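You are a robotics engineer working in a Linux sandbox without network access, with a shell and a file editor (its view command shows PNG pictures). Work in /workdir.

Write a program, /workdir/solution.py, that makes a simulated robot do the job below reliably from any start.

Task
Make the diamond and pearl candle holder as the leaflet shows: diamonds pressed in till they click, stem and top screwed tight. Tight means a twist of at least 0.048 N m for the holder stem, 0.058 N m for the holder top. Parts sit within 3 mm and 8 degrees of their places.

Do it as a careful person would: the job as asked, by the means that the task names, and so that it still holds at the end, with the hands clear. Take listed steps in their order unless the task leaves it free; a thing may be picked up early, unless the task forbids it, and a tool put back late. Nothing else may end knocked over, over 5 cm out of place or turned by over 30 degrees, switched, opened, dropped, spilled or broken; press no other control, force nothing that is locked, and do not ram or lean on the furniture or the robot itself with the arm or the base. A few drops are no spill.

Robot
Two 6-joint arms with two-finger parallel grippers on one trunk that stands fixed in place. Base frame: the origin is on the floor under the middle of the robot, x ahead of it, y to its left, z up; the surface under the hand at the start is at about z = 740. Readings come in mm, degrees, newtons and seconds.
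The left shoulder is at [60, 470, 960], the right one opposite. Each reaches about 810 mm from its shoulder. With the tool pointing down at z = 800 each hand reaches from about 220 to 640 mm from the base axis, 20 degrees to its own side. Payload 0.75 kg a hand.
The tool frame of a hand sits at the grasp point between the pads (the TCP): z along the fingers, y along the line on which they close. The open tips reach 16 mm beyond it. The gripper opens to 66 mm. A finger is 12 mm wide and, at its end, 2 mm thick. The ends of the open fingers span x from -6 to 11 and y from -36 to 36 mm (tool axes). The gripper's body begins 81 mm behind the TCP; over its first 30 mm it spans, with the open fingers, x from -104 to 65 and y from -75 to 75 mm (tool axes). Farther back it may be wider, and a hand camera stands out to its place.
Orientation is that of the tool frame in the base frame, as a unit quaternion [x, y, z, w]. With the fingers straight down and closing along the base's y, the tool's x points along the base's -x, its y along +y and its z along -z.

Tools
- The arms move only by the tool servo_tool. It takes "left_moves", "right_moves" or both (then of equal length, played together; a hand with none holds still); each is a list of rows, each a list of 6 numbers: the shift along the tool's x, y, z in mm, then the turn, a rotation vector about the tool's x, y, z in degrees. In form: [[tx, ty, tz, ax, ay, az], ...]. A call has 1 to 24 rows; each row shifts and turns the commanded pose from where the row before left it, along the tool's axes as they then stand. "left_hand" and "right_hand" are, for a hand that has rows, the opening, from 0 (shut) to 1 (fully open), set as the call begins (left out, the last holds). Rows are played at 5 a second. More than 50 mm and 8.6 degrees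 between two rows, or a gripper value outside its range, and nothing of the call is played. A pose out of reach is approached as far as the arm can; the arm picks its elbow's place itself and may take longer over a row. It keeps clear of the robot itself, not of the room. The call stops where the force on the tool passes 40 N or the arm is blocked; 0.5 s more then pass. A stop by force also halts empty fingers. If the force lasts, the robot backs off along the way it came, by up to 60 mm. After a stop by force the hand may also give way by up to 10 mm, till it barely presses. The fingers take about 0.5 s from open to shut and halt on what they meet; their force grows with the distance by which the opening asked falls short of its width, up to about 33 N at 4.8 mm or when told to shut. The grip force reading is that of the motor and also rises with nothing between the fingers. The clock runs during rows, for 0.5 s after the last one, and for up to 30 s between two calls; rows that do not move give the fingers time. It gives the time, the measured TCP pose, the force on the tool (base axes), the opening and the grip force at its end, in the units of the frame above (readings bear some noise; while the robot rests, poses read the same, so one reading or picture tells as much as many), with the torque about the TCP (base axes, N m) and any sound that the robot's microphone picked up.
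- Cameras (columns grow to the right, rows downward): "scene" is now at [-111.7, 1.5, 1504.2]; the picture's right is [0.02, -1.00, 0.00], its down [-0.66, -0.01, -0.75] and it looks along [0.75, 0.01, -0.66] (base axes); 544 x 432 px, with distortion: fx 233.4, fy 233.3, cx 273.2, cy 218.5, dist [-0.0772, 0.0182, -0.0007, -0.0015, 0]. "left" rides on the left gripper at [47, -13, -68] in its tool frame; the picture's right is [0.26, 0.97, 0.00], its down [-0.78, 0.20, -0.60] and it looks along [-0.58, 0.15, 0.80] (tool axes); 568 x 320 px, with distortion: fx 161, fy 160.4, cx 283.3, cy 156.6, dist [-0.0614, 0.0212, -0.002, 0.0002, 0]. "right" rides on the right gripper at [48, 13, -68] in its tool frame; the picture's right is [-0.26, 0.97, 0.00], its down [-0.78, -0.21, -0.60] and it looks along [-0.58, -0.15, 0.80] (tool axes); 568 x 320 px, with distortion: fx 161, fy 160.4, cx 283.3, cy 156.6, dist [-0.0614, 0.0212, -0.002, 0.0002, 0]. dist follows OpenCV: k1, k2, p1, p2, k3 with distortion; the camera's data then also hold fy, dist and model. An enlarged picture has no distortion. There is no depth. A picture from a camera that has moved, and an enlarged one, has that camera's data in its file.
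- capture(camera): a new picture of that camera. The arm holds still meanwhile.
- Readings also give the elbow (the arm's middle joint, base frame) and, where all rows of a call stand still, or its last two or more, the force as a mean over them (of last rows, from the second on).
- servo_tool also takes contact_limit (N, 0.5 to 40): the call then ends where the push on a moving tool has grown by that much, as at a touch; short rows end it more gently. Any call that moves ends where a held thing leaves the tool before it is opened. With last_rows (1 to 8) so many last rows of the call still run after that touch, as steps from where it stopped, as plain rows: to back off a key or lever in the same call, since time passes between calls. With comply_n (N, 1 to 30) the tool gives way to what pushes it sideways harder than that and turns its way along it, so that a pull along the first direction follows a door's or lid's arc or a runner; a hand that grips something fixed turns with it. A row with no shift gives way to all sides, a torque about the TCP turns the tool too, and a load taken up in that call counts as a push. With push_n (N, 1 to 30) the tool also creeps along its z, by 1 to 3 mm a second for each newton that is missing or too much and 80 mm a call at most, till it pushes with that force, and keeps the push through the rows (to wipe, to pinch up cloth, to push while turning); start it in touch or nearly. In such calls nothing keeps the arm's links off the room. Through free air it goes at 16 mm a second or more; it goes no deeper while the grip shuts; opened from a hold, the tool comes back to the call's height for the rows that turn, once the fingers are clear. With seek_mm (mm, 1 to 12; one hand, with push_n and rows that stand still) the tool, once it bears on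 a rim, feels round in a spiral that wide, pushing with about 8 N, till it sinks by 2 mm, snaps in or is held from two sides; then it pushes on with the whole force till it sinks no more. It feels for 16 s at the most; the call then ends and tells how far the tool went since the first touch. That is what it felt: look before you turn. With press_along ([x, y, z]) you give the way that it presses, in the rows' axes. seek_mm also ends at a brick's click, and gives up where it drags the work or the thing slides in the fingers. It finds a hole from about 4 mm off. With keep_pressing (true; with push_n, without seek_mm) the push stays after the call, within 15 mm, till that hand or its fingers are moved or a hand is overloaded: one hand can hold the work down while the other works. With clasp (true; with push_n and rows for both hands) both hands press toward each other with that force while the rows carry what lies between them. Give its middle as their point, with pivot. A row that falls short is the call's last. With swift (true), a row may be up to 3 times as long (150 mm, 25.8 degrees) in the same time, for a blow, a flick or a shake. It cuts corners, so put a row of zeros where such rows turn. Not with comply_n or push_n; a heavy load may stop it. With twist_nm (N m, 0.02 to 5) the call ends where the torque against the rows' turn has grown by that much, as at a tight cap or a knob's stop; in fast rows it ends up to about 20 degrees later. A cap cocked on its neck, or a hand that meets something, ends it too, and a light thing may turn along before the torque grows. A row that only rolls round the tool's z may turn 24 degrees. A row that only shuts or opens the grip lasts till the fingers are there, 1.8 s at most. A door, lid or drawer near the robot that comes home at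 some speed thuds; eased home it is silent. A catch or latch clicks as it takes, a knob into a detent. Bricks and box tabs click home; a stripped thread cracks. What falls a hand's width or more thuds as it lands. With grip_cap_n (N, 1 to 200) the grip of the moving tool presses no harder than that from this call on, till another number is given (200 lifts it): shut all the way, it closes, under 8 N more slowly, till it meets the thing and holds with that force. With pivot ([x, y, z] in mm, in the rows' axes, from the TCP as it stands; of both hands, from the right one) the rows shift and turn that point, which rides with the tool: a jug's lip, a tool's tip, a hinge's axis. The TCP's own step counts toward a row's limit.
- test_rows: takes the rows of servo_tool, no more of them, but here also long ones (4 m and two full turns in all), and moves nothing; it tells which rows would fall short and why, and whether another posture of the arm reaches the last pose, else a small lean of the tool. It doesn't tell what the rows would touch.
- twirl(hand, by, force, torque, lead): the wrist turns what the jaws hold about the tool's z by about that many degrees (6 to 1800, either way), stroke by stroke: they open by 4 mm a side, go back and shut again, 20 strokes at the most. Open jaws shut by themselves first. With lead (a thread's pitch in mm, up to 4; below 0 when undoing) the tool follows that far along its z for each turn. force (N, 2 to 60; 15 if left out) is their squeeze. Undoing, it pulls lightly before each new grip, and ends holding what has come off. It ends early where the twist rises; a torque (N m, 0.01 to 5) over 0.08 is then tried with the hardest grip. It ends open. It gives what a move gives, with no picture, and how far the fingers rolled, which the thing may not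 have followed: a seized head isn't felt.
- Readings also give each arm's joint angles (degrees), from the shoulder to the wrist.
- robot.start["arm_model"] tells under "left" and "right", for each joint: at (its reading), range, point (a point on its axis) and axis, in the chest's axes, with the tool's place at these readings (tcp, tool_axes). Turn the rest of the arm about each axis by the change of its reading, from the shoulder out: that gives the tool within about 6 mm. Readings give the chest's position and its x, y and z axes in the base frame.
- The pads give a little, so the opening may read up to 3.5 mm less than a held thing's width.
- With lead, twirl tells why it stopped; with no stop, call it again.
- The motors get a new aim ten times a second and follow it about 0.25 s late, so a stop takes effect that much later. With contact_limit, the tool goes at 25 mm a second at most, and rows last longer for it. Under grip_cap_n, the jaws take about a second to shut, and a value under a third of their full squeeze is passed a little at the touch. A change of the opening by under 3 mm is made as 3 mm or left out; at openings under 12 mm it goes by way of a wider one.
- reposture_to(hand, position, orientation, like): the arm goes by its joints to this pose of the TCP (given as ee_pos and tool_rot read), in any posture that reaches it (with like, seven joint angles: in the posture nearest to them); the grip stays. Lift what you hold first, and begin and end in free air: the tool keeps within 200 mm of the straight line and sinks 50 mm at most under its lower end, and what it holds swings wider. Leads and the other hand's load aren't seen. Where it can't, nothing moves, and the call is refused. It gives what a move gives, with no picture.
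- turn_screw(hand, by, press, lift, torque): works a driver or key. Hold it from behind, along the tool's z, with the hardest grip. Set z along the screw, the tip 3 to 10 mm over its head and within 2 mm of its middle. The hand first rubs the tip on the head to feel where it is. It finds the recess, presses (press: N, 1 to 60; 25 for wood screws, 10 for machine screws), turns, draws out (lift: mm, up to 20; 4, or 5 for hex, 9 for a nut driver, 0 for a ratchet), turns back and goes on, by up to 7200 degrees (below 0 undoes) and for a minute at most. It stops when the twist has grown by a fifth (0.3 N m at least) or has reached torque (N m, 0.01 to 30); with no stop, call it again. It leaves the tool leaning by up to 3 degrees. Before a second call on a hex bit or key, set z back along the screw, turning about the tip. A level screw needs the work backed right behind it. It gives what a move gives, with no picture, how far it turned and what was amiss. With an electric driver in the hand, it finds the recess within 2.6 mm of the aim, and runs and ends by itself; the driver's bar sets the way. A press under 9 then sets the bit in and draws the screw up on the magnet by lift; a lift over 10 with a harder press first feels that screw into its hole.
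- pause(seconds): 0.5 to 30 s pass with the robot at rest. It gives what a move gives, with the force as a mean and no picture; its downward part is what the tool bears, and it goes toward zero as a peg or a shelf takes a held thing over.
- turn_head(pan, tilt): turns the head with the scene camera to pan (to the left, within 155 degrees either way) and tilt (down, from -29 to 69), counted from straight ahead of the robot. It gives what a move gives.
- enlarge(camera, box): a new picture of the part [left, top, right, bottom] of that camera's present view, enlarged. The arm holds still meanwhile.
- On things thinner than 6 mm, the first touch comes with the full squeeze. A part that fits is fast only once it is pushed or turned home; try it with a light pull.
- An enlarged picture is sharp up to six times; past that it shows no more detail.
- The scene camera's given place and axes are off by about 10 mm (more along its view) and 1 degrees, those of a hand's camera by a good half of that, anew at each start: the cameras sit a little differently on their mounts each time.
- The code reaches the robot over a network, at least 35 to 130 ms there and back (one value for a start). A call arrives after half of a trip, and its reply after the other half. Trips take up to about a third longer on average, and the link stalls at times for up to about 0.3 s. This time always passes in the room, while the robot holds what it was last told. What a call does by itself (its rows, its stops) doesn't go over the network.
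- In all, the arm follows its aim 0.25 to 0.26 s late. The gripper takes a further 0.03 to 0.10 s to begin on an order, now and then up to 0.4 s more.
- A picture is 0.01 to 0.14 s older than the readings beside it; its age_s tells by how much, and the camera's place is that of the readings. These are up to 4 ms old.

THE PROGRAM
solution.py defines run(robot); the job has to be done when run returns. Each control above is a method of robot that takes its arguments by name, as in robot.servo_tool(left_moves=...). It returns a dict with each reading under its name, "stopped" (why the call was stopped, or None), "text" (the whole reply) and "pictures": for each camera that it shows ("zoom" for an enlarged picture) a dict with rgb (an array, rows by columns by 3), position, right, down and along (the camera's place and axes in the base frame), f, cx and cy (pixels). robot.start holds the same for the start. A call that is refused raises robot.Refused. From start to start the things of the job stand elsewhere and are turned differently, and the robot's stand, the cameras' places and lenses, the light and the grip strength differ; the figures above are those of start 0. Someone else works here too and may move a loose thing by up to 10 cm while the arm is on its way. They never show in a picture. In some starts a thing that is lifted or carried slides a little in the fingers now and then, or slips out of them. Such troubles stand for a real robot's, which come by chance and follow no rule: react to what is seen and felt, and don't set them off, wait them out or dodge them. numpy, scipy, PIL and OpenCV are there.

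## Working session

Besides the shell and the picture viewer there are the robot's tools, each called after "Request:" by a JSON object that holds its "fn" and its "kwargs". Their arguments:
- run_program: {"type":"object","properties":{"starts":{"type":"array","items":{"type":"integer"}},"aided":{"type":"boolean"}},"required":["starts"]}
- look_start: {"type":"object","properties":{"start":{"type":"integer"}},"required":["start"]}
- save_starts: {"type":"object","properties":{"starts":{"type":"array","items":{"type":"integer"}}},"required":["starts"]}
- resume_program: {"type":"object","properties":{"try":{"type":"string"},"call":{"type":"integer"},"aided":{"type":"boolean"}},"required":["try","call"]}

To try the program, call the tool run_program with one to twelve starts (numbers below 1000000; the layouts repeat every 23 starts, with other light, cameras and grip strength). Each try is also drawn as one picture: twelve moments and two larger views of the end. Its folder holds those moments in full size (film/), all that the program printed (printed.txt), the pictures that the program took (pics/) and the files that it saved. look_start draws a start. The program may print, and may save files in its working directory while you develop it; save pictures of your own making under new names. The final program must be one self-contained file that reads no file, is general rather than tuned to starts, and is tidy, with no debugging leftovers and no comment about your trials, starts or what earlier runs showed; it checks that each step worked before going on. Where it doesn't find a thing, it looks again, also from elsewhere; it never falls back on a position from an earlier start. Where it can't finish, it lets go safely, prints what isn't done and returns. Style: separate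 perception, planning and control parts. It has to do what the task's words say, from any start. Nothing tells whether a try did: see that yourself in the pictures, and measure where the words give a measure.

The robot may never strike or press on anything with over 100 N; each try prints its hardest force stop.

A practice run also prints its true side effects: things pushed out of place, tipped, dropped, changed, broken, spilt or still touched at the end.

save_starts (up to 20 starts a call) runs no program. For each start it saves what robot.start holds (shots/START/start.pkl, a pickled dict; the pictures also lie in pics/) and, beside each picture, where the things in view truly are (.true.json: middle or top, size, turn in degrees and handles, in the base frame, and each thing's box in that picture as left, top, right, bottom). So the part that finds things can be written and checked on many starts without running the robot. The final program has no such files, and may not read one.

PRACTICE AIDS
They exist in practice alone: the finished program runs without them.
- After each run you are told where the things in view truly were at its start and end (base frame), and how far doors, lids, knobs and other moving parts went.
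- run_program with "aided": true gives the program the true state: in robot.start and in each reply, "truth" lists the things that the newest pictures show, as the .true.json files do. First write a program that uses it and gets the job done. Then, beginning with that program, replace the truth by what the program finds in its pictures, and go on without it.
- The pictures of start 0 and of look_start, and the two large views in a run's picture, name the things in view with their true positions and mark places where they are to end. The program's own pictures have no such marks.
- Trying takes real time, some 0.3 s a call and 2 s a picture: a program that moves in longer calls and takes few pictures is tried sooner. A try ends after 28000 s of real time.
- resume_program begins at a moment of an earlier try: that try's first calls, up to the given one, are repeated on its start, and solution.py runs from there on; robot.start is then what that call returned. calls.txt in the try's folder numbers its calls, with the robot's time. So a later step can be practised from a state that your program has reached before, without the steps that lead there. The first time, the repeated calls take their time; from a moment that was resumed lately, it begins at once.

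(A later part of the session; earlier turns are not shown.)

```bash
cd /workdir && cat src/30_survey.py src/35_closeups.py
```

```text
# ======================================================================================
# Perception: the whole table, from the head's camera
# ======================================================================================

WORK_AREA = ((240.0, 800.0), (-590.0, 590.0))
TILES = [box((x - 140, x + 140), (y - 155, y + 155), (TABLE + 10,)) for x in (350, 610) for y in (420, 140, -140, -420)]
MAP_SCALE = 1.25  # pixels per millimetre of the table
LEAST_SHARE = 0.11  # of an outline that has to match for a closer look to be worth while


def overhead(whole, tiles):
    """Joins the head camera's pictures into one that looks straight down from the same eye."""
    (near, far), (right, left) = WORK_AREA
    x, y, z = whole.eye
    rows, columns = int((far - near) * MAP_SCALE), int((left - right) * MAP_SCALE)
    view = View({"rgb": np.zeros((rows, columns, 3), np.uint8), "position": whole.eye, "right": -Y, "down": -X,
                 "along": -Z, "f": (z - TABLE) * MAP_SCALE, "cx": (left - y) * MAP_SCALE,
                 "cy": (far - x) * MAP_SCALE}, "scene")
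    view.stated, view.turn = whole.stated, inverse(whole.T) @ view.T
    places = np.dstack(np.meshgrid(np.arange(columns), np.arange(rows)))
    bands = [view.on_plane(band, TABLE) for band in np.array_split(places, 16)]

    def projected(picture):
        return np.vstack([picture.project(band).astype(np.float32) for band in bands])

    base = sample(whole.rgb, projected(whole)).astype(np.float32)
    total, weight = 1e-3 * base, np.full((rows, columns, 1), 1e-3, np.float32)
    for tile in tiles:
        pixels = projected(tile)
        border = np.minimum(pixels - 2, [tile.width - 3, tile.height - 3] - pixels).min(2)
        inside = border > 0
        colours = sample(tile.rgb, pixels)[inside].astype(np.float32)
        share = np.minimum(border[inside], 40)[:, None] ** 2 / 400
        total[inside] += share * colours * np.median(base[inside] / np.maximum(colours, 1), 0)
        weight[inside] += share
    view.rgb = np.clip(total / weight, 0, 255).astype(np.uint8)
    return view


def find_stands(view):
    """The fits of the two dark stands, by kind, as far as they are seen."""
    found = {}
    for darkness in (0.42, 0.33, 0.52):
        for pixels in blobs(opened(view.gray < darkness * np.median(view.gray), 6), 12000 * MAP_SCALE**2):
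            centre, _, angle = cv2.minAreaRect(view.on_plane(pixels, TABLE + 7)[:, :2].astype(np.float32))
            options = [(fit_shape([view], kind.shape, flat_pose(*centre, angle + turn), (1.5, 1.5, 5, 15, 15, 15),
                                  (10, 6, 4, 2.5, 1.5)), kind) for kind in STANDS for turn in (0, 90)]
            fit, kind = max(options, key=lambda option: option[0].support - abs(option[0].T[2, 3] - TABLE) / 150)
            if fit.support > (found[kind].support if kind in found else 0.5):
                found[kind] = fit
        if len(found) == len(STANDS):
            break
    return found


def balanced(view):
    """The picture in units of the table's colour, smoothed a little."""
    rgb = cv2.GaussianBlur(view.rgb, (0, 0), 0.8).astype(np.float32)
    table = view.gray[::4, ::4] > 0.6 * np.percentile(view.gray, 80)
    return rgb / np.median(rgb[::4, ::4][table], 0)


def hue_masks(view):
    red, green, blue = cv2.split(balanced(view) + 0.02)
    return {
        "purple": (blue > 1.17 * green) & (red > 1.05 * green) & (blue > 0.55),
        "pink": (red > 1.3 * green) & (red > 1.1 * blue) & (blue > 0.85 * green) & (red > 0.45),
        "cream": (red > np.where(red > 1.04 * blue, 0.9, 1.2)) & (red < 1.2 * green) & (blue > 0.7 * red),
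        "tan": (red > 1.45 * blue) & (green > 1.15 * blue) & (red > 0.5),
    }


def find_leaflet(view):
    """A box that holds the leaflet, or None."""
    red, _, blue = cv2.split(balanced(view))
    paper = opened(closed(red > np.where(red > 1.07 * blue, 1.05, 1.4), 6), 9)
    pieces = [pixels for pixels in blobs(paper, 900 * MAP_SCALE**2) if pixels[:, 1].min() < 10]
    if not pieces:
        return None
    corners = view.on_plane(cv2.convexHull(np.vstack(pieces).astype(np.int32))[:, 0], TABLE)
    yaw = min(np.arange(-40, 40, 0.5), key=lambda yaw: (corners.mean(0) - corners).dot(heading(yaw)).max())
    depth, across = corners @ heading(yaw), corners @ heading(yaw + 90)
    edge = across[depth < depth.min() + 25]
    middle = heading(yaw) * (depth.min() + 97) + heading(yaw + 90) * (edge.min() + edge.max()) / 2
    half_width = max(np.ptp(edge) / 2, 420 - np.ptp(edge) / 2) + 12
    return Solid(shifted(flat_pose(*middle[:2], yaw), Z * 150), (100, half_width, 150))


class Search:
    """Looks for parts in one wide picture, striking out whatever it has accounted for."""

    def __init__(self, view, scene):
        self.view, self.scene, self.hues = view, scene, hue_masks(view)
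        self.scale = view.scale(view.on_plane(np.array([view.width, view.height]) / 2, TABLE))
        self.edges = EdgeMap(view, min(MAP_SCALE / self.scale, 1.0))
        self.open, self.matches = np.ones((view.height, view.width), bool), {}
        for wall in scene.walls:
            points = transform(wall.T, box(*[np.linspace(-h, h, 21) for h in wall.half]))
            if len(ahead := points[unit(points - view.eye) @ view.T[:3, 2] > 0.35]):
                self.strike(grown(silhouette(view, ahead), 3 * self.scale))
        outlines = np.zeros((view.height, view.width), np.uint8)
        for stand, T in scene.stands.items():
            seen = fit_shape([view], stand.shape, T, (0.3, 0.3, 1, 5, 5, 1), (5, 3, 2)).T
            corners = transform(seen, stand.shape.solids[0])
            cv2.polylines(outlines, [hull(view, corners), hull(view, corners[1::2])], True, 1, int(5 * self.scale))
        self.edges.erase(outlines > 0)
        marked = (view.sharpness > 3.6) & (outlines == 0) | self.hues["purple"] | self.hues["pink"]
        self.busy = opened(closed(marked & self.open, 9 * self.scale), 2 * self.scale)

    def strike(self, mask):
        self.open &= ~mask
        self.edges.erase(mask)
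        self.matches = {key: found for key, found in self.matches.items()
                        if not any(mask[inside].any() for _, _, inside in found)}

    def account_for(self, part):
        pieces = [part.outline(1.5)] if part.kind is not STEM else [
            transform(part.T, corners * [1.4, 1.4, 1.02]) for corners in STEM.shape.solids]
        for points in pieces:
            self.strike(silhouette(self.view, points))

    def best(self, kind):
        """The likeliest place of a part of some kind: how well it matches there, and the part."""
        found, mask = [], self.busy & self.open
        if kind is FOOT:
            mask = opened(mask, 30 * self.scale)
        elif kind is STEM:  # it may be cut in two where it crosses the edge of a stand
            mask = grown(mask, 5 * self.scale)
        for pixels in blobs(mask, 3 * kind.radius * self.scale**2):
            if kind.hue:
                pixels = pixels[self.hues[kind.hue][pixels[:, 1], pixels[:, 0]]]
            if len(pixels) > 40 * self.scale**2 and np.ptp(pixels, axis=0).max() > kind.radius * self.scale:
                key = kind, pixels.tobytes()
                self.matches[key] = self.matches.get(key) or self.match(kind, pixels)
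                found += self.matches[key]
        found = [match for match in found if not self.scene.ruled_out(match[1])]
        return max(found, key=lambda match: match[0], default=(0.0, None))[:2]

    def match(self, kind, pixels):
        view, found = self.view, []
        places = view.on_plane(pixels, TABLE + min(kind.radius, 20))
        middle, span = (places.min(0) + places.max(0)) / 2, np.ptp(places, axis=0) / 2
        span = np.full(2, 18.0) if kind is FOOT else span + (6 if kind.ball else 0.3 * kind.radius)
        shifts = box(*[np.arange(-s, s, 1 / MAP_SCALE) for s in span[:2]], (0,))
        poses = [pose(R, view.on_plane(view.project(middle), TABLE + kind.height(angle_between(R[:, 2], Z))))
                 for R in kind.orientations({FOOT: 4, STEM: 8}.get(kind, 18))]
        poses = [T for _, _, T in match_shape([self.edges], kind.shape, poses, shifts)]
        poses = poses[:2] + [T for T in poses[2:] if T[2, 2] > 0.98][:1]
        for _, share, T in match_shape([self.edges], kind.shape, poses, box(grid(8, 0.8), grid(8, 0.8), (0,))):
            pixel, upright = view.project(T[:3, 3]), T[2, 2] > 0.98
            level = self.scene.level(view.on_plane(pixel, T[2, 3] + 12))
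            if upright and kind in (DIAMOND, STEM):
                level, share = max(level - 7.5, TABLE), share * (1.5 if kind is STEM and level > TABLE else 1)
            T = pose(T[:3, :3], view.on_plane(pixel, T[2, 3] + level - TABLE))
            part = Part(kind, fit_shape([view], kind.shape, T, (3, 3, 3, 3, 3, 0.5), (3, 2, 1.5), self.struck).T)
            inside = np.nonzero(silhouette(view, part.outline()))
            if len(inside[0]):
                fill = (self.hues[kind.hue] if kind.hue else self.busy)[inside].mean() / (0.6 if kind.ball else 0.2)
                found.append((share * min(fill, 1.0) * self.open[inside].mean(), part, inside))
        return found

    def struck(self, view, points):
        pixels = np.clip(np.rint(view.project(points)).astype(int), 0, [view.width - 1, view.height - 1])
        return ~self.open[pixels[:, 1], pixels[:, 0]]

    def candidates(self, kind, most, least=LEAST_SHARE):
        """Up to so many likely parts of some kind, the likeliest first."""
        for _ in range(most):
            share, part = self.best(kind)
            trace("  found", kind.name, round(share, 2), part and part.position)
            if share < least:
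                break
            self.account_for(part)
            yield part

    def loose_parts(self, held):
        """The parts that are neither mounted nor, by their kinds, held."""
        for part in self.scene.holder():
            self.account_for(part)
        return [part for kind in (CANDLE, PINK_PEARL, BAND, TOP, STEM, WHITE_PEARL, DIAMOND)
                for part in self.candidates(kind, len(self.scene.free_seats(kind)) - held.count(kind))]

    def pegs(self):
        spots = [self.view.on_plane(pixels.mean(0), TABLE + 17)
                 for pixels in blobs(self.hues["tan"] & self.open, 20 * self.scale**2)]
        return [rod(5.5, TABLE, TABLE + 20.5, centre=spot[:2]) for spot in spots if self.scene.level(spot) > TABLE]


# ======================================================================================
# Perception: exact poses, from the hands' cameras
# ======================================================================================

SURE = 0.4  # share of an outline that has to lie on edges for a part to count as seen
CLEAR = 0.6  # with that share there is no need to look for a better fit


def edge_maps(views, point, cell):
    return [EdgeMap(view, min(1 / (cell * view.scale(point)), 1.0)) for view in views]


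def grid(span, step):
    return np.arange(-round(span / step), round(span / step) + 1) * step


def directions(step):
    """Unit vectors all round, about that many degrees apart."""
    return [heading(azimuth, tilt) for tilt in np.arange(0, 180.1, step)
            for azimuth in np.linspace(0, 360, 1 + int(360 * heading(0, tilt)[0] / step), False)]


def spins(kind):
    """Turns about its own axis after which a part looks different."""
    return [pose(rotation(Z * spin)) for spin in ((0, 9, 18, 27) if kind is DIAMOND else (0,))]


def blocked(eye, points, solids):
    """Which points some solids hide."""
    length = np.linalg.norm(eye - points, axis=1)
    rays, hidden = (eye - points) / length[:, None], np.zeros(len(points), bool)
    for solid in solids:
        size = math.hypot(solid.half[0], solid.half[2]) + solid.padding + 1
        offset = solid.T[:3, 3] - points
        along = (offset * rays).sum(1)
        near = np.nonzero((offset**2).sum(1) - along**2 < size**2)[0]
        steps = np.clip(along[near, None] + grid(size, 2.5), 0.5, length[near, None])
        samples = points[near, None] + rays[near, None] * steps[..., None]
        hidden[near] |= (solid.distance(samples.reshape(-1, 3)).reshape(steps.shape) < 1.0).any(1)
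    return hidden


@dataclass
class Group:
    """The shape of some parts that are joined, as far as they and other parts leave it in sight."""

    parts: list
    others: list
    quiet: float = 0.0

    def contour(self, view, T):
        eye, pieces = transform(inverse(T), view.eye), []
        for part in self.parts:
            contour = part.kind.shape.contour(view, T @ part.T)
            contour.points = transform(part.T, contour.points)
            screens = [solid for other in self.parts + self.others if other is not part for solid in other.solids()]
            pieces.append(contour.where(~blocked(eye, contour.points, screens)))
        return Contour(*map(np.concatenate, zip(*[vars(piece).values() for piece in pieces])))


def edge_evidence(view, points, tangents):
    """For points of a curve, how much speaks for a sharp edge along it; below zero where there is none."""
    pixels, scale = view.project(points), view.scale(points[0, 0])
    along = unit(view.project(points + 0.1 * tangents) - pixels)
    normals = np.dstack([along[..., 1], -along[..., 0]])
    inner, *on, outer = (edge_strength(view, pixels + normals * scale * offset, normals, 0)
                         for offset in (-0.9, *grid(0.4, 0.2), 0.9))
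    return saturate(np.maximum(np.max(on, 0) - np.minimum(inner, outer), 0)) - 0.27


def bored(views, centre, expected=None):
    """The pose of a pearl with that centre that best explains the rims of its hole and the flats in its outline."""
    axes, rim = np.array([axis for axis in directions(3) if axis[2] > -0.03]), WHITE_PEARL.shape.rims[0]
    first = unit(np.cross(axes, (1, 0.3, 0.1)))[:, None]
    second, ring = np.cross(axes[:, None], first), circle(1, 0, 30)[..., None]
    outward, onward = ring[:, 0] * first + ring[:, 1] * second, ring[:, 0] * second - ring[:, 1] * first
    scores = np.zeros(len(axes)) if expected is None else -9 * np.arccos(np.minimum(np.abs(axes @ expected), 1))
    for view in views:
        toward = unit(view.eye - centre)
        limb = circle(11.95, 1.2, 62) @ turn_onto(Z, toward).T
        cut_off = np.abs(axes @ limb.T) > rim.height
        scores -= cut_off @ edge_evidence(view, centre + limb[None], unit(np.cross(toward, limb)))[0]
        for face in (1, -1):
            points = centre + face * rim.height * axes[:, None] + rim.radius * outward
            sight = unit(view.eye - points)
            facing, front = (sight * unit(points - centre)).sum(2), face * (sight * axes[:, None]).sum(2) > 0
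            well_inside, on_outline = front & (facing > 0.25), front == (facing < 0)
            scores += (edge_evidence(view, points, onward) * (well_inside | on_outline)).sum(1)
    return axis_pose(centre, axes[scores.argmax()])


def measure_part(views, part, scene, span=21.0):
    """The fit of a part that is only roughly placed, from views in different directions."""
    kind, cell = part.kind, float(np.clip(part.kind.radius / 30, 0.55, 1.0))
    shifts = box(grid(span, cell * 1.3), grid(span, cell * 1.3), grid(18, 1.0))
    places = part.position + shifts
    solids = [stand.solid(T) for stand, T in scene.stands.items()]
    solids += [solid for other in scene.holder() for solid in other.solids() if kind.ball]
    room = np.min([places[:, 2] - TABLE] + [solid.distance(places) for solid in solids], axis=0)
    shifts = shifts[room >= min(min(map(kind.height, kind.rests)), 10, room.max()) - 4]
    poses = [pose(R, part.position) for R in kind.orientations(max(4.2, kind.radius / 7))]
    matches = [T for _, _, T in match_shape(edge_maps(views, part.position, cell), kind.shape, poses, shifts)]
    by_tilt = {round(T[2, 2], 2): T for T in reversed(matches)}
    starts, turning = [*by_tilt.values(), *matches[1:3]], 10.0
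    holes = transform(scene.stands[DIAMOND_STAND], STAND_HOLES)
    if kind is DIAMOND and np.linalg.norm((holes - matches[0][:3, 3])[:, :2], axis=1).min() < 4:
        starts, turning = [by_tilt[1.0]], 0.3
    doubt, reaches = (turning, turning, 10, 3, 3, 3), np.array([3, 2, 1.3, 1]) * cell
    fit = best(fit_shape(views, kind.shape, T @ spin, doubt, reaches) for T in starts for spin in spins(kind))
    for _ in range(2 * (kind in PEARLS)):
        fit = fit_shape(views, kind.shape, bored(views, fit.T[:3, 3]), (3, 3, 3, 1, 1, 1), reaches[1:])
    return fit


def recognise(views, part):
    """The kind of a fitted part, or None: the round ones may be taken for each other, and the cup for the candle."""
    if part.kind is CANDLE:
        purple = max(hue_masks(view)["purple"][silhouette(view, part.outline(-3))].mean() for view in views)
        return CANDLE if purple > 0.08 else None
    if part.kind is DIAMOND:
        ball = Shape(WHITE_PEARL.shape.solids)
        pearl = fit_shape(views, ball, pose(position=part.position), LOOSE, (2, 1.3, 0.8, 0.55))
        trace("  as pearl", round(pearl.support, 2))
        if pearl.support < 0.75:
            return DIAMOND
    elif not part.kind.ball:
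        return part.kind
    red, green, _ = np.median(views[0].rgb[silhouette(views[0], part.outline(-3))], axis=0)
    return PINK_PEARL if red > 1.28 * green else WHITE_PEARL


def confirm_part(view, part, others=(), spread=(1.5, 1.5, 0.5)):
    """The fit of a part that is expected at a certain pose, give or take so many millimetres."""
    shape = Group([Part(part.kind, np.eye(4))], [other.moved(inverse(part.T)) for other in others])
    shifts = box(*[grid(2.5 * along, 0.6) for along in spread])
    T = match_shape(edge_maps([view], part.position, 0.6), shape, [part.T], shifts)[0][2]
    doubt = (1, 1, 8, *spread)
    return best(fit_shape([view], shape, T @ spin, doubt, (1.5, 1, 0.7), prior=part.T @ spin)
                for spin in spins(part.kind))


def measure_held(view, held):
    """The fit, in the tool's frame, of a part between the fingers, which may have slid or swung there."""
    kind, pads, R = held.kind, pose(position=(PAD_MIDDLE, 0, 9)), view.hand[:3, :3]
    expected = view.hand @ held.T
    edges = edge_maps([view], expected[:3, 3], 0.6)

    def swung(angles):
        return [view.hand @ pads @ pose(rotation(Y * angle)) @ inverse(pads) @ held.T for angle in angles]

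    def fitted(T, slide=2.5, reaches=(2, 1.3, 0.9, 0.6, 0.5), prior=None):
        sideways, doubt = 8.0 if kind.ball else 2.0, np.zeros((6, 6))
        doubt[:3, :3] = R @ np.diag([sideways, 6.0, sideways]) ** 2 @ R.T + 64 * np.outer(T[:3, 2], T[:3, 2])
        doubt[3:, 3:] = R @ np.diag([slide, 0.6 if kind.ball else 1.0, slide]) ** 2 @ R.T
        prior = T if prior is None else prior
        return best(fit_shape([view], kind.shape, T @ spin, doubt, reaches, prior=prior @ spin) for spin in spins(kind))

    shifts = np.vstack([unit([1, 0, 0.55]) * slide + Y * side for slide in grid(8, 0.5) for side in grid(1, 0.5)])
    matches = match_shape(edges, kind.shape, swung(grid(18, 3)), shifts @ R.T)
    start = max(matches, key=lambda m: m[0] - 0.005 * abs(m[0]) * angle_between(m[2][:3, 2], expected[:3, 2]))[2]
    fit = best([fitted(start), fitted(expected)])
    if fit.support < CLEAR and kind not in PEARLS:
        anyhow = [axis_pose(fit.T[:3, 3], axis) for axis in directions(13)] if kind.ball else swung(grid(90, 4))
        others = [fitted(match[2]) for match in match_shape(edges, kind.shape, anyhow, shifts @ R.T)[:5]]
        fit = best([fit] + [other for other in others if other.merit > fit.merit + 15])
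    if kind in PEARLS:
        fit = fitted(bored([view], fit.T[:3, 3], expected[:3, 2]), 1.0, (0.9, 0.6, 0.5))
    unslid = pose(fit.T[:3, :3], expected[:3, 3])  # one picture tells little about depth, and most parts stay put
    steady = best(fitted(T, 0.6, prior=unslid) for T in (unslid, fit.T))
    fit = fit if fit.merit > steady.merit + 15 else steady
    return replace(fit, T=inverse(view.hand) @ fit.T)


def measure_holder(view, T, fittings, others=(), span=8.0, turn=3.0):
    """The fit of the foot with all that is mounted on it; it may have moved and turned by up to so much."""
    parts = [Part(SET_DIAMOND, part.T) if part.kind is DIAMOND else part for part in fittings]
    shape = Group([Part(FOOT, np.eye(4))] + parts, [other.moved(inverse(T)) for other in others])
    levels, doubt = ((0,), (0.01, 0.01, 3, 3, 3, 0.8)) if view.hand is None else ((-3, 0, 3), (0.3, 0.3, 3, 3, 3, 1.5))
    poses = [flattened(T) @ pose(rotation(Z * angle), Z * level) for angle in grid(turn, 3) for level in levels]
    shifts = box(grid(span, 0.8), grid(span, 0.8), (0,))
    starts = [match[2] for match in match_shape(edge_maps([view], T[:3, 3], 0.8), shape, poses, shifts)[:3]]
    return best(fit_shape([view], shape, start, doubt, (3, 2, 1.4, 1, 0.7, 0.7)) for start in starts + [flattened(T)])
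```

```bash
cd /workdir && cat src/60_rig.py && head -c 1500 runs/052_start80/calls.txt && cat dev/build.sh dev/f.sh
```

```text
# ======================================================================================
# Control: getting about and looking
# ======================================================================================


class Trouble(Exception):
    """A step did not go as planned and may be tried afresh."""


def check(reply, doing):
    if reply["stopped"]:
        raise Trouble(f"{doing}: {reply['stopped']}")


class Rig:
    """Both arms and all cameras, with what is known about them and about the table."""

    def __init__(self, robot):
        self.robot, self.link, self.calibration = robot, Link(robot), Calibration(robot.start)
        self.arms = [Arm(self.link, side, self.calibration) for side in SIDES]
        self.scene, self.search = Scene({}, BOUNDS), None

    def arms_for(self, point):
        return sorted(self.arms, key=lambda arm: np.linalg.norm(point - arm.kinematics.shoulder))

    def go(self, arm, q, gap=None, solids=None):
        """Takes an arm to a posture, keeping the hand and what it holds away from things."""
        if q is None:
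            raise Trouble(f"a pose is out of the {arm.side} arm's reach")
        narrows = gap is not None and gap < arm.gap
        spheres = arm.spheres(gap if narrows else arm.gap)
        route = plan_route(arm.kinematics, arm.joints, q, spheres, solids or self.scene.solids())
        check(arm.follow(route, gap if narrows else None), f"moving the {arm.side} arm")
        if gap is not None and abs(gap - arm.gap) > 2:
            arm.set_gap(gap, 2)

    def swing(self, arm, q):
        """Takes an arm to a posture the direct way."""
        if q is None:
            raise Trouble(f"a pose is out of the {arm.side} arm's reach")
        check(arm.follow(joint_path(arm.kinematics, [arm.joints, q])), f"turning the {arm.side} wrist")

    def park(self, arm, solids=None):
        q = posture(arm.kinematics, pose(DOWNWARD, (290, 470 * arm.sign, 990)))
        if effort(q, arm.joints) > 8:
            self.go(arm, q, None if arm.held else OPENING, solids)

    def use(self, arm):
        """Gets the other arm out of this one's way."""
        for other in self.arms:
            if other is not arm:
                self.park(other)
        return arm

    def overview(self):
        """A picture of the whole table."""
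        for arm in self.arms:
            self.park(arm)
        whole = self.calibration.place(View(self.robot.capture(camera="scene")["pictures"]["scene"], "scene"))
        replies = [self.robot.enlarge(camera="scene", box=zoom_box(whole, tile)) for tile in TILES]
        return overhead(whole, [self.calibration.place(View(r["pictures"]["zoom"], "scene")) for r in replies])

    def survey(self):
        """Finds the stands, the foot and the loose parts anew."""
        scene, view = self.scene, self.overview()
        trace_view(view)
        if leaflet := find_leaflet(view):
            scene.walls = [*BOUNDS, leaflet]
        for stand, fit in find_stands(view).items():
            place = view.on_plane(view.project(fit.T[:3, 3]), TABLE)
            if np.linalg.norm(place - scene.stands[stand][:3, 3]) > 6:
                trace("STAND MOVED", stand.name, place - scene.stands[stand][:3, 3])
                scene.stands[stand] = flattened(pose(fit.T[:3, :3], place))
        search = self.search = Search(view, scene)
        known = scene.foot and measure_holder(view, scene.foot.T, scene.fittings(), turn=9)
        found = search.best(FOOT)[1]
        found = found and measure_holder(view, found.T, scene.fittings(), turn=180 if scene.mounted else 30)
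        trace("holder", *[fit and (round(fit.support, 2), fit.T[:3, 3]) for fit in (known, found)])
        if found and (not known or found.support > known.support + 0.08):
            scene.foot, scene.displaced = Part(FOOT, flattened(found.T)), True
        elif known:
            scene.foot.T = flattened(known.T)
        else:
            raise Trouble("the foot is not in sight")
        scene.loose = search.loose_parts([arm.held.kind for arm in self.arms if arm.held])
        scene.pegs = search.pegs()

    def face(self, arm, points, slope, distance=110.0, avoid=(), screens=()):
        """Aims the hand's camera at some points, at that angle from the vertical, and returns the direction."""
        way = plan_view(arm, points, slope, distance, avoid, screens, self.scene.solids())
        if way is None:
            raise Trouble(f"the {arm.side} hand cannot get a close view")
        self.go(arm, way[0], None if arm.held else OPENING)
        return way[1]

    def look_at(self, points, screens=()):
        """Two close views of some points, from above and from the side."""
        arm, views, directions = self.use(self.arms_for(points.mean(0))[0]), [], []
        for slope in (10, 40):
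            directions.append(self.face(arm, points, slope, 100, directions, screens))
            views.append(arm.zoom(points))
        return views

    def search_holder(self, kind):
        """Looks for a part that has come to lie on the holder, where the head's camera cannot tell it."""
        scene = self.scene
        places = [scene.place(seat) + Z * min(seat.entry, 15) for seat in scene.free_seats(kind)[:1]]
        places += list(transform(scene.foot.T, circle(RING, 27, 6)))
        views = self.look_at(np.vstack([Part(kind, pose(position=place)).outline(12) for place in places]))
        fit = max((measure_part(views, Part(kind, pose(position=place)), scene) for place in places),
                  key=lambda fit: fit.merit)
        part = Part(kind, fit.T)
        trace_fit("onholder " + kind.name, fit, part, views)
        if fit.support > 1.15 * SURE and not scene.ruled_out(part):
            yield part

    def sweep(self, kind):
        """Looks over the whole table with the hands' cameras and yields whatever may be a part of some kind."""
        scene, spots = self.scene, box(range(270, 760, 120), range(-540, 541, 120), (TABLE + 10,))
        screens = [solid for part in scene.holder() for solid in part.solids()]
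        for spot in sorted(spots, key=lambda spot: math.dist(spot, scene.foot.position) + 90 * (spot[1] < 0)):
            arm, tile = self.use(self.arms_for(spot)[0]), spot + circle(85, 0, 12)
            if way := plan_view(arm, tile, 0, 170, (), screens, scene.solids()):
                self.go(arm, way[0], OPENING)
                search = Search(arm.zoom(tile), scene)
                trace_view(search.view)
                for part in scene.holder() + [part for part in scene.loose if part.kind is not kind]:
                    search.account_for(part)
                yield from search.candidates(kind, 1)

    def calibrate(self):
        """Finds the errors of all cameras and joints from pictures of the fingers and the two stands."""
        self.link.call("turn_head", pan=0, tilt=48)
        self.calibration.sightings.clear()
        view, scene = self.overview(), self.scene
        if leaflet := find_leaflet(view):
            scene.walls = [*BOUNDS, replace(leaflet, padding=25.0)]
        fits = find_stands(view)
        if len(fits) < len(STANDS):
            raise Trouble("a stand is not in sight")
        seen = {stand: inverse(view.T) @ fit.T for stand, fit in fits.items()}
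        for stand, fit in fits.items():
            self.calibration.add_landmark(stand, fit.T)
        for stand in fits:
            self.calibration.add(view, stand, fit_shape([view], stand.shape, view.T @ seen[stand], LOOSE, (2, 1.5)))
        stem = rod(85, 0, 100).moved(self.calibration.landmark(DIAMOND_STAND))
        solids = scene.walls + [Solid(pose(position=(620, 0, TABLE)), (340, 700, 68)), stem]
        for arm in self.arms:
            self.sight_fingers(arm, view, solids)
            nearest = min(STANDS, key=lambda stand: np.linalg.norm(fits[stand].T[:3, 3] - arm.kinematics.shoulder))
            self.sight_stand(arm, nearest, solids)
            self.park(arm, solids)
        scene.stands = {stand: self.calibration.landmark(stand) for stand in STANDS}
        trace("residuals", [round(float(np.linalg.norm(self.calibration.residual(s))), 1) for s in self.calibration.sightings])

    def sight_fingers(self, arm, table, solids):
        """Looks at the hand's own fingertips where bare table lies behind them."""
        tips, eye = box((-8, 3, 14), (-50, -40, -28, 28, 40, 50), (-10, 5, 22)), self.calibration.mount(arm.side)[:3, 3]
        light = cv2.erode(np.minimum(table.gray / np.median(table.gray), 1), disc(12))

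        def darkness(T):
            camera, rays = transform(T, eye), (tips - eye) @ T[:3, :3].T
            return -sample(light, table.project(camera + rays * (TABLE - camera[2]) / rays[:, 2:])[None]).mean()

        poses = [pose(rotation(Z * yaw) @ DOWNWARD, (x, y * arm.sign, 862))
                 for x in (300, 350, 400) for y in range(150, 500, 60) for yaw in range(0, 360, 30)]
        fits = []
        for T in sorted(poses, key=darkness):
            q = posture(arm.kinematics, T)
            if q is None or clearance(hand_spheres(arm.side, OPENING), T, solids) < 20:
                continue
            self.go(arm, q, OPENING, solids)
            view = arm.zoom(transform(arm.pose, box((0,), (-52, 52), (-15, 30))))
            shape, doubt = Fingertips(view.gap), self.calibration.doubt(view, None, self.calibration.covariance)
            fit = locate(view, shape, view.hand, doubt, 0.5, in_plain_sight)
            fit = fit_shape([view], shape, fit.T, LOOSE, (0.6, 0.5), in_plain_sight)
            trace("fingers", arm.side, round(fit.support, 2), fit.count, difference(fit.T, view.hand))
            fits.append((fit.support * (np.linalg.norm(difference(fit.T, view.hand)[:3]) < 4.5), fit, view))
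            if fits[-1][0] > 0.95 or len(fits) == 5:
                break
        support, fit, view = max(fits, key=lambda entry: entry[0], default=(0, None, None))
        if support < 0.8:
            raise Trouble(f"the {arm.side} hand's fingers were not made out")
        self.calibration.add(view, None, fit)

    def sight_stand(self, arm, stand, solids, wanted=8):
        """Looks at a stand from postures that differ as much as they can, until enough of the looks agree."""
        calibration, tried, unseen = self.calibration, [], self.calibration.covariance
        options = [q for distance in (280, 200) for q, direction in viewpoints(
            arm, calibration.landmark(stand)[:3, 3], distance, solids, lambda q, _: effort(q, arm.read_joints),
            22.0, SIGHT_LINES[:1]) if direction[2] < -0.6]
        while options and calibration.agreeing(arm.side) < wanted and len(tried) < 2 * wanted:
            tried.append(max(options, key=lambda q: min((effort(q, other) for other in tried), default=0)))
            self.go(arm, tried[-1], OPENING, solids)
            T = calibration.landmark(stand)
            view = arm.zoom(transform(T, stand.shape.solids[0] * (1.2 if len(tried) > 1 else 1.6)))
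            doubt = calibration.doubt(view, stand, (unseen + calibration.covariance) / 2)
            fit = locate(view, stand.shape, T, doubt, 1.5)
            fit = fit_shape([view], stand.shape, fit.T, LOOSE, (2, 1.5))
            trace("stand", arm.side, round(fit.support, 2), fit.count, difference(fit.T, T))
            if fit.support > 0.55 and fit.count > 70:
                calibration.add(view, stand, fit)
            if len(tried) >= wanted:
                calibration.review()
        if calibration.agreeing(arm.side) < wanted / 2:
            raise Trouble(f"the {arm.side} hand's camera did not make out the {stand.name}")
1 1.1 s turn_head
2 1.9 s reposture_to
3 3.7 s servo_tool
4 4.5 s reposture_to
5 8.7 s servo_tool
6 8.7 s capture
7 8.8 s enlarge
8 8.9 s enlarge
9 9.0 s enlarge
10 9.1 s enlarge
11 9.1 s enlarge
12 9.2 s enlarge
13 9.3 s enlarge
14 9.4 s enlarge
15 15.9 s servo_tool
16 16.9 s servo_tool
17 17.0 s enlarge
18 19.1 s servo_tool
19 19.1 s enlarge
20 24.8 s servo_tool
21 29.8 s servo_tool
22 29.8 s enlarge
23 35.4 s servo_tool
24 36.4 s servo_tool
25 36.5 s enlarge
26 42.1 s servo_tool
27 47.5 s servo_tool
28 49.7 s servo_tool
29 49.8 s enlarge
30 54.8 s servo_tool
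31 54.9 s enlarge
32 57.9 s servo_tool
33 57.9 s enlarge
34 63.6 s servo_tool
35 66.5 s servo_tool
36 66.6 s enlarge
37 72.2 s servo_tool
38 74.4 s servo_tool
39 74.5 s enlarge
40 77.7 s servo_tool
41 83.4 s servo_tool
42 84.4 s servo_tool
43 84.5 s enlarge
44 86.3 s servo_tool
45 86.4 s enlarge
46 92.2 s servo_tool
47 95.2 s servo_tool
48 95.3 s enlarge
49 100.0 s servo_tool
50 100.0 s enlarge
51 105.7 s servo_tool
52 109.3 s servo_tool
53 109.3 s enlarge
54 112.9 s servo_tool
55 113.0 s enlarge
56 117.8 s servo_tool
57 117.9 s enlarge
58 123.5 s servo_tool
59 128.9 s servo_tool
60 130.1 s servo_tool
61 130.3 s enlarge
62 136.1 s servo_tool
63 139.5 s servo_tool
64 139.5 s enlarge
65 143.2 s servo_tool
66 143.3 s capture
67 143.4 s enlarge
68 143.5 s enlarge
69 143.6 s enlarge
70 143.6 s enlarge
71 143.7 s enlarge
72 143.8 s enlarge
73 143.8 s enlarge
74 143.9 s enlarge
75 152.9 s reposture_to
76 155.7 s servo_tool
77#!/bin/bash
# dev build: dev/build.sh [RUN/stepNN.pkl]
cd /workdir; { cat src/*.py dev/devlib.py dev/devrun.py; echo "RESUME='$1'"; [ -n "$2" ] && cat $2; } > solution.py; python3 -m py_compile solution.py; python3 -m pyflakes solution.py 2>/dev/null | grep -v "redefinition\|imported but"
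f () 
{ 
    awk -F'[][]' -v a=$2 -v b=$3 '$2>=a && $2<=b' runs/$1/o.txt | grep -v "found\|\] holder" | cut -c1-${4:-190}
}
flt () 
{ 
    grep -v "\] grasp\|shut\|reach reach\|found [^d]\|as pearl\|over miss\|\] holder (" | sed -E 's/ +/ /g; s/truetilt/tt/; s/0 deg //' | cut -c1-135
}
```

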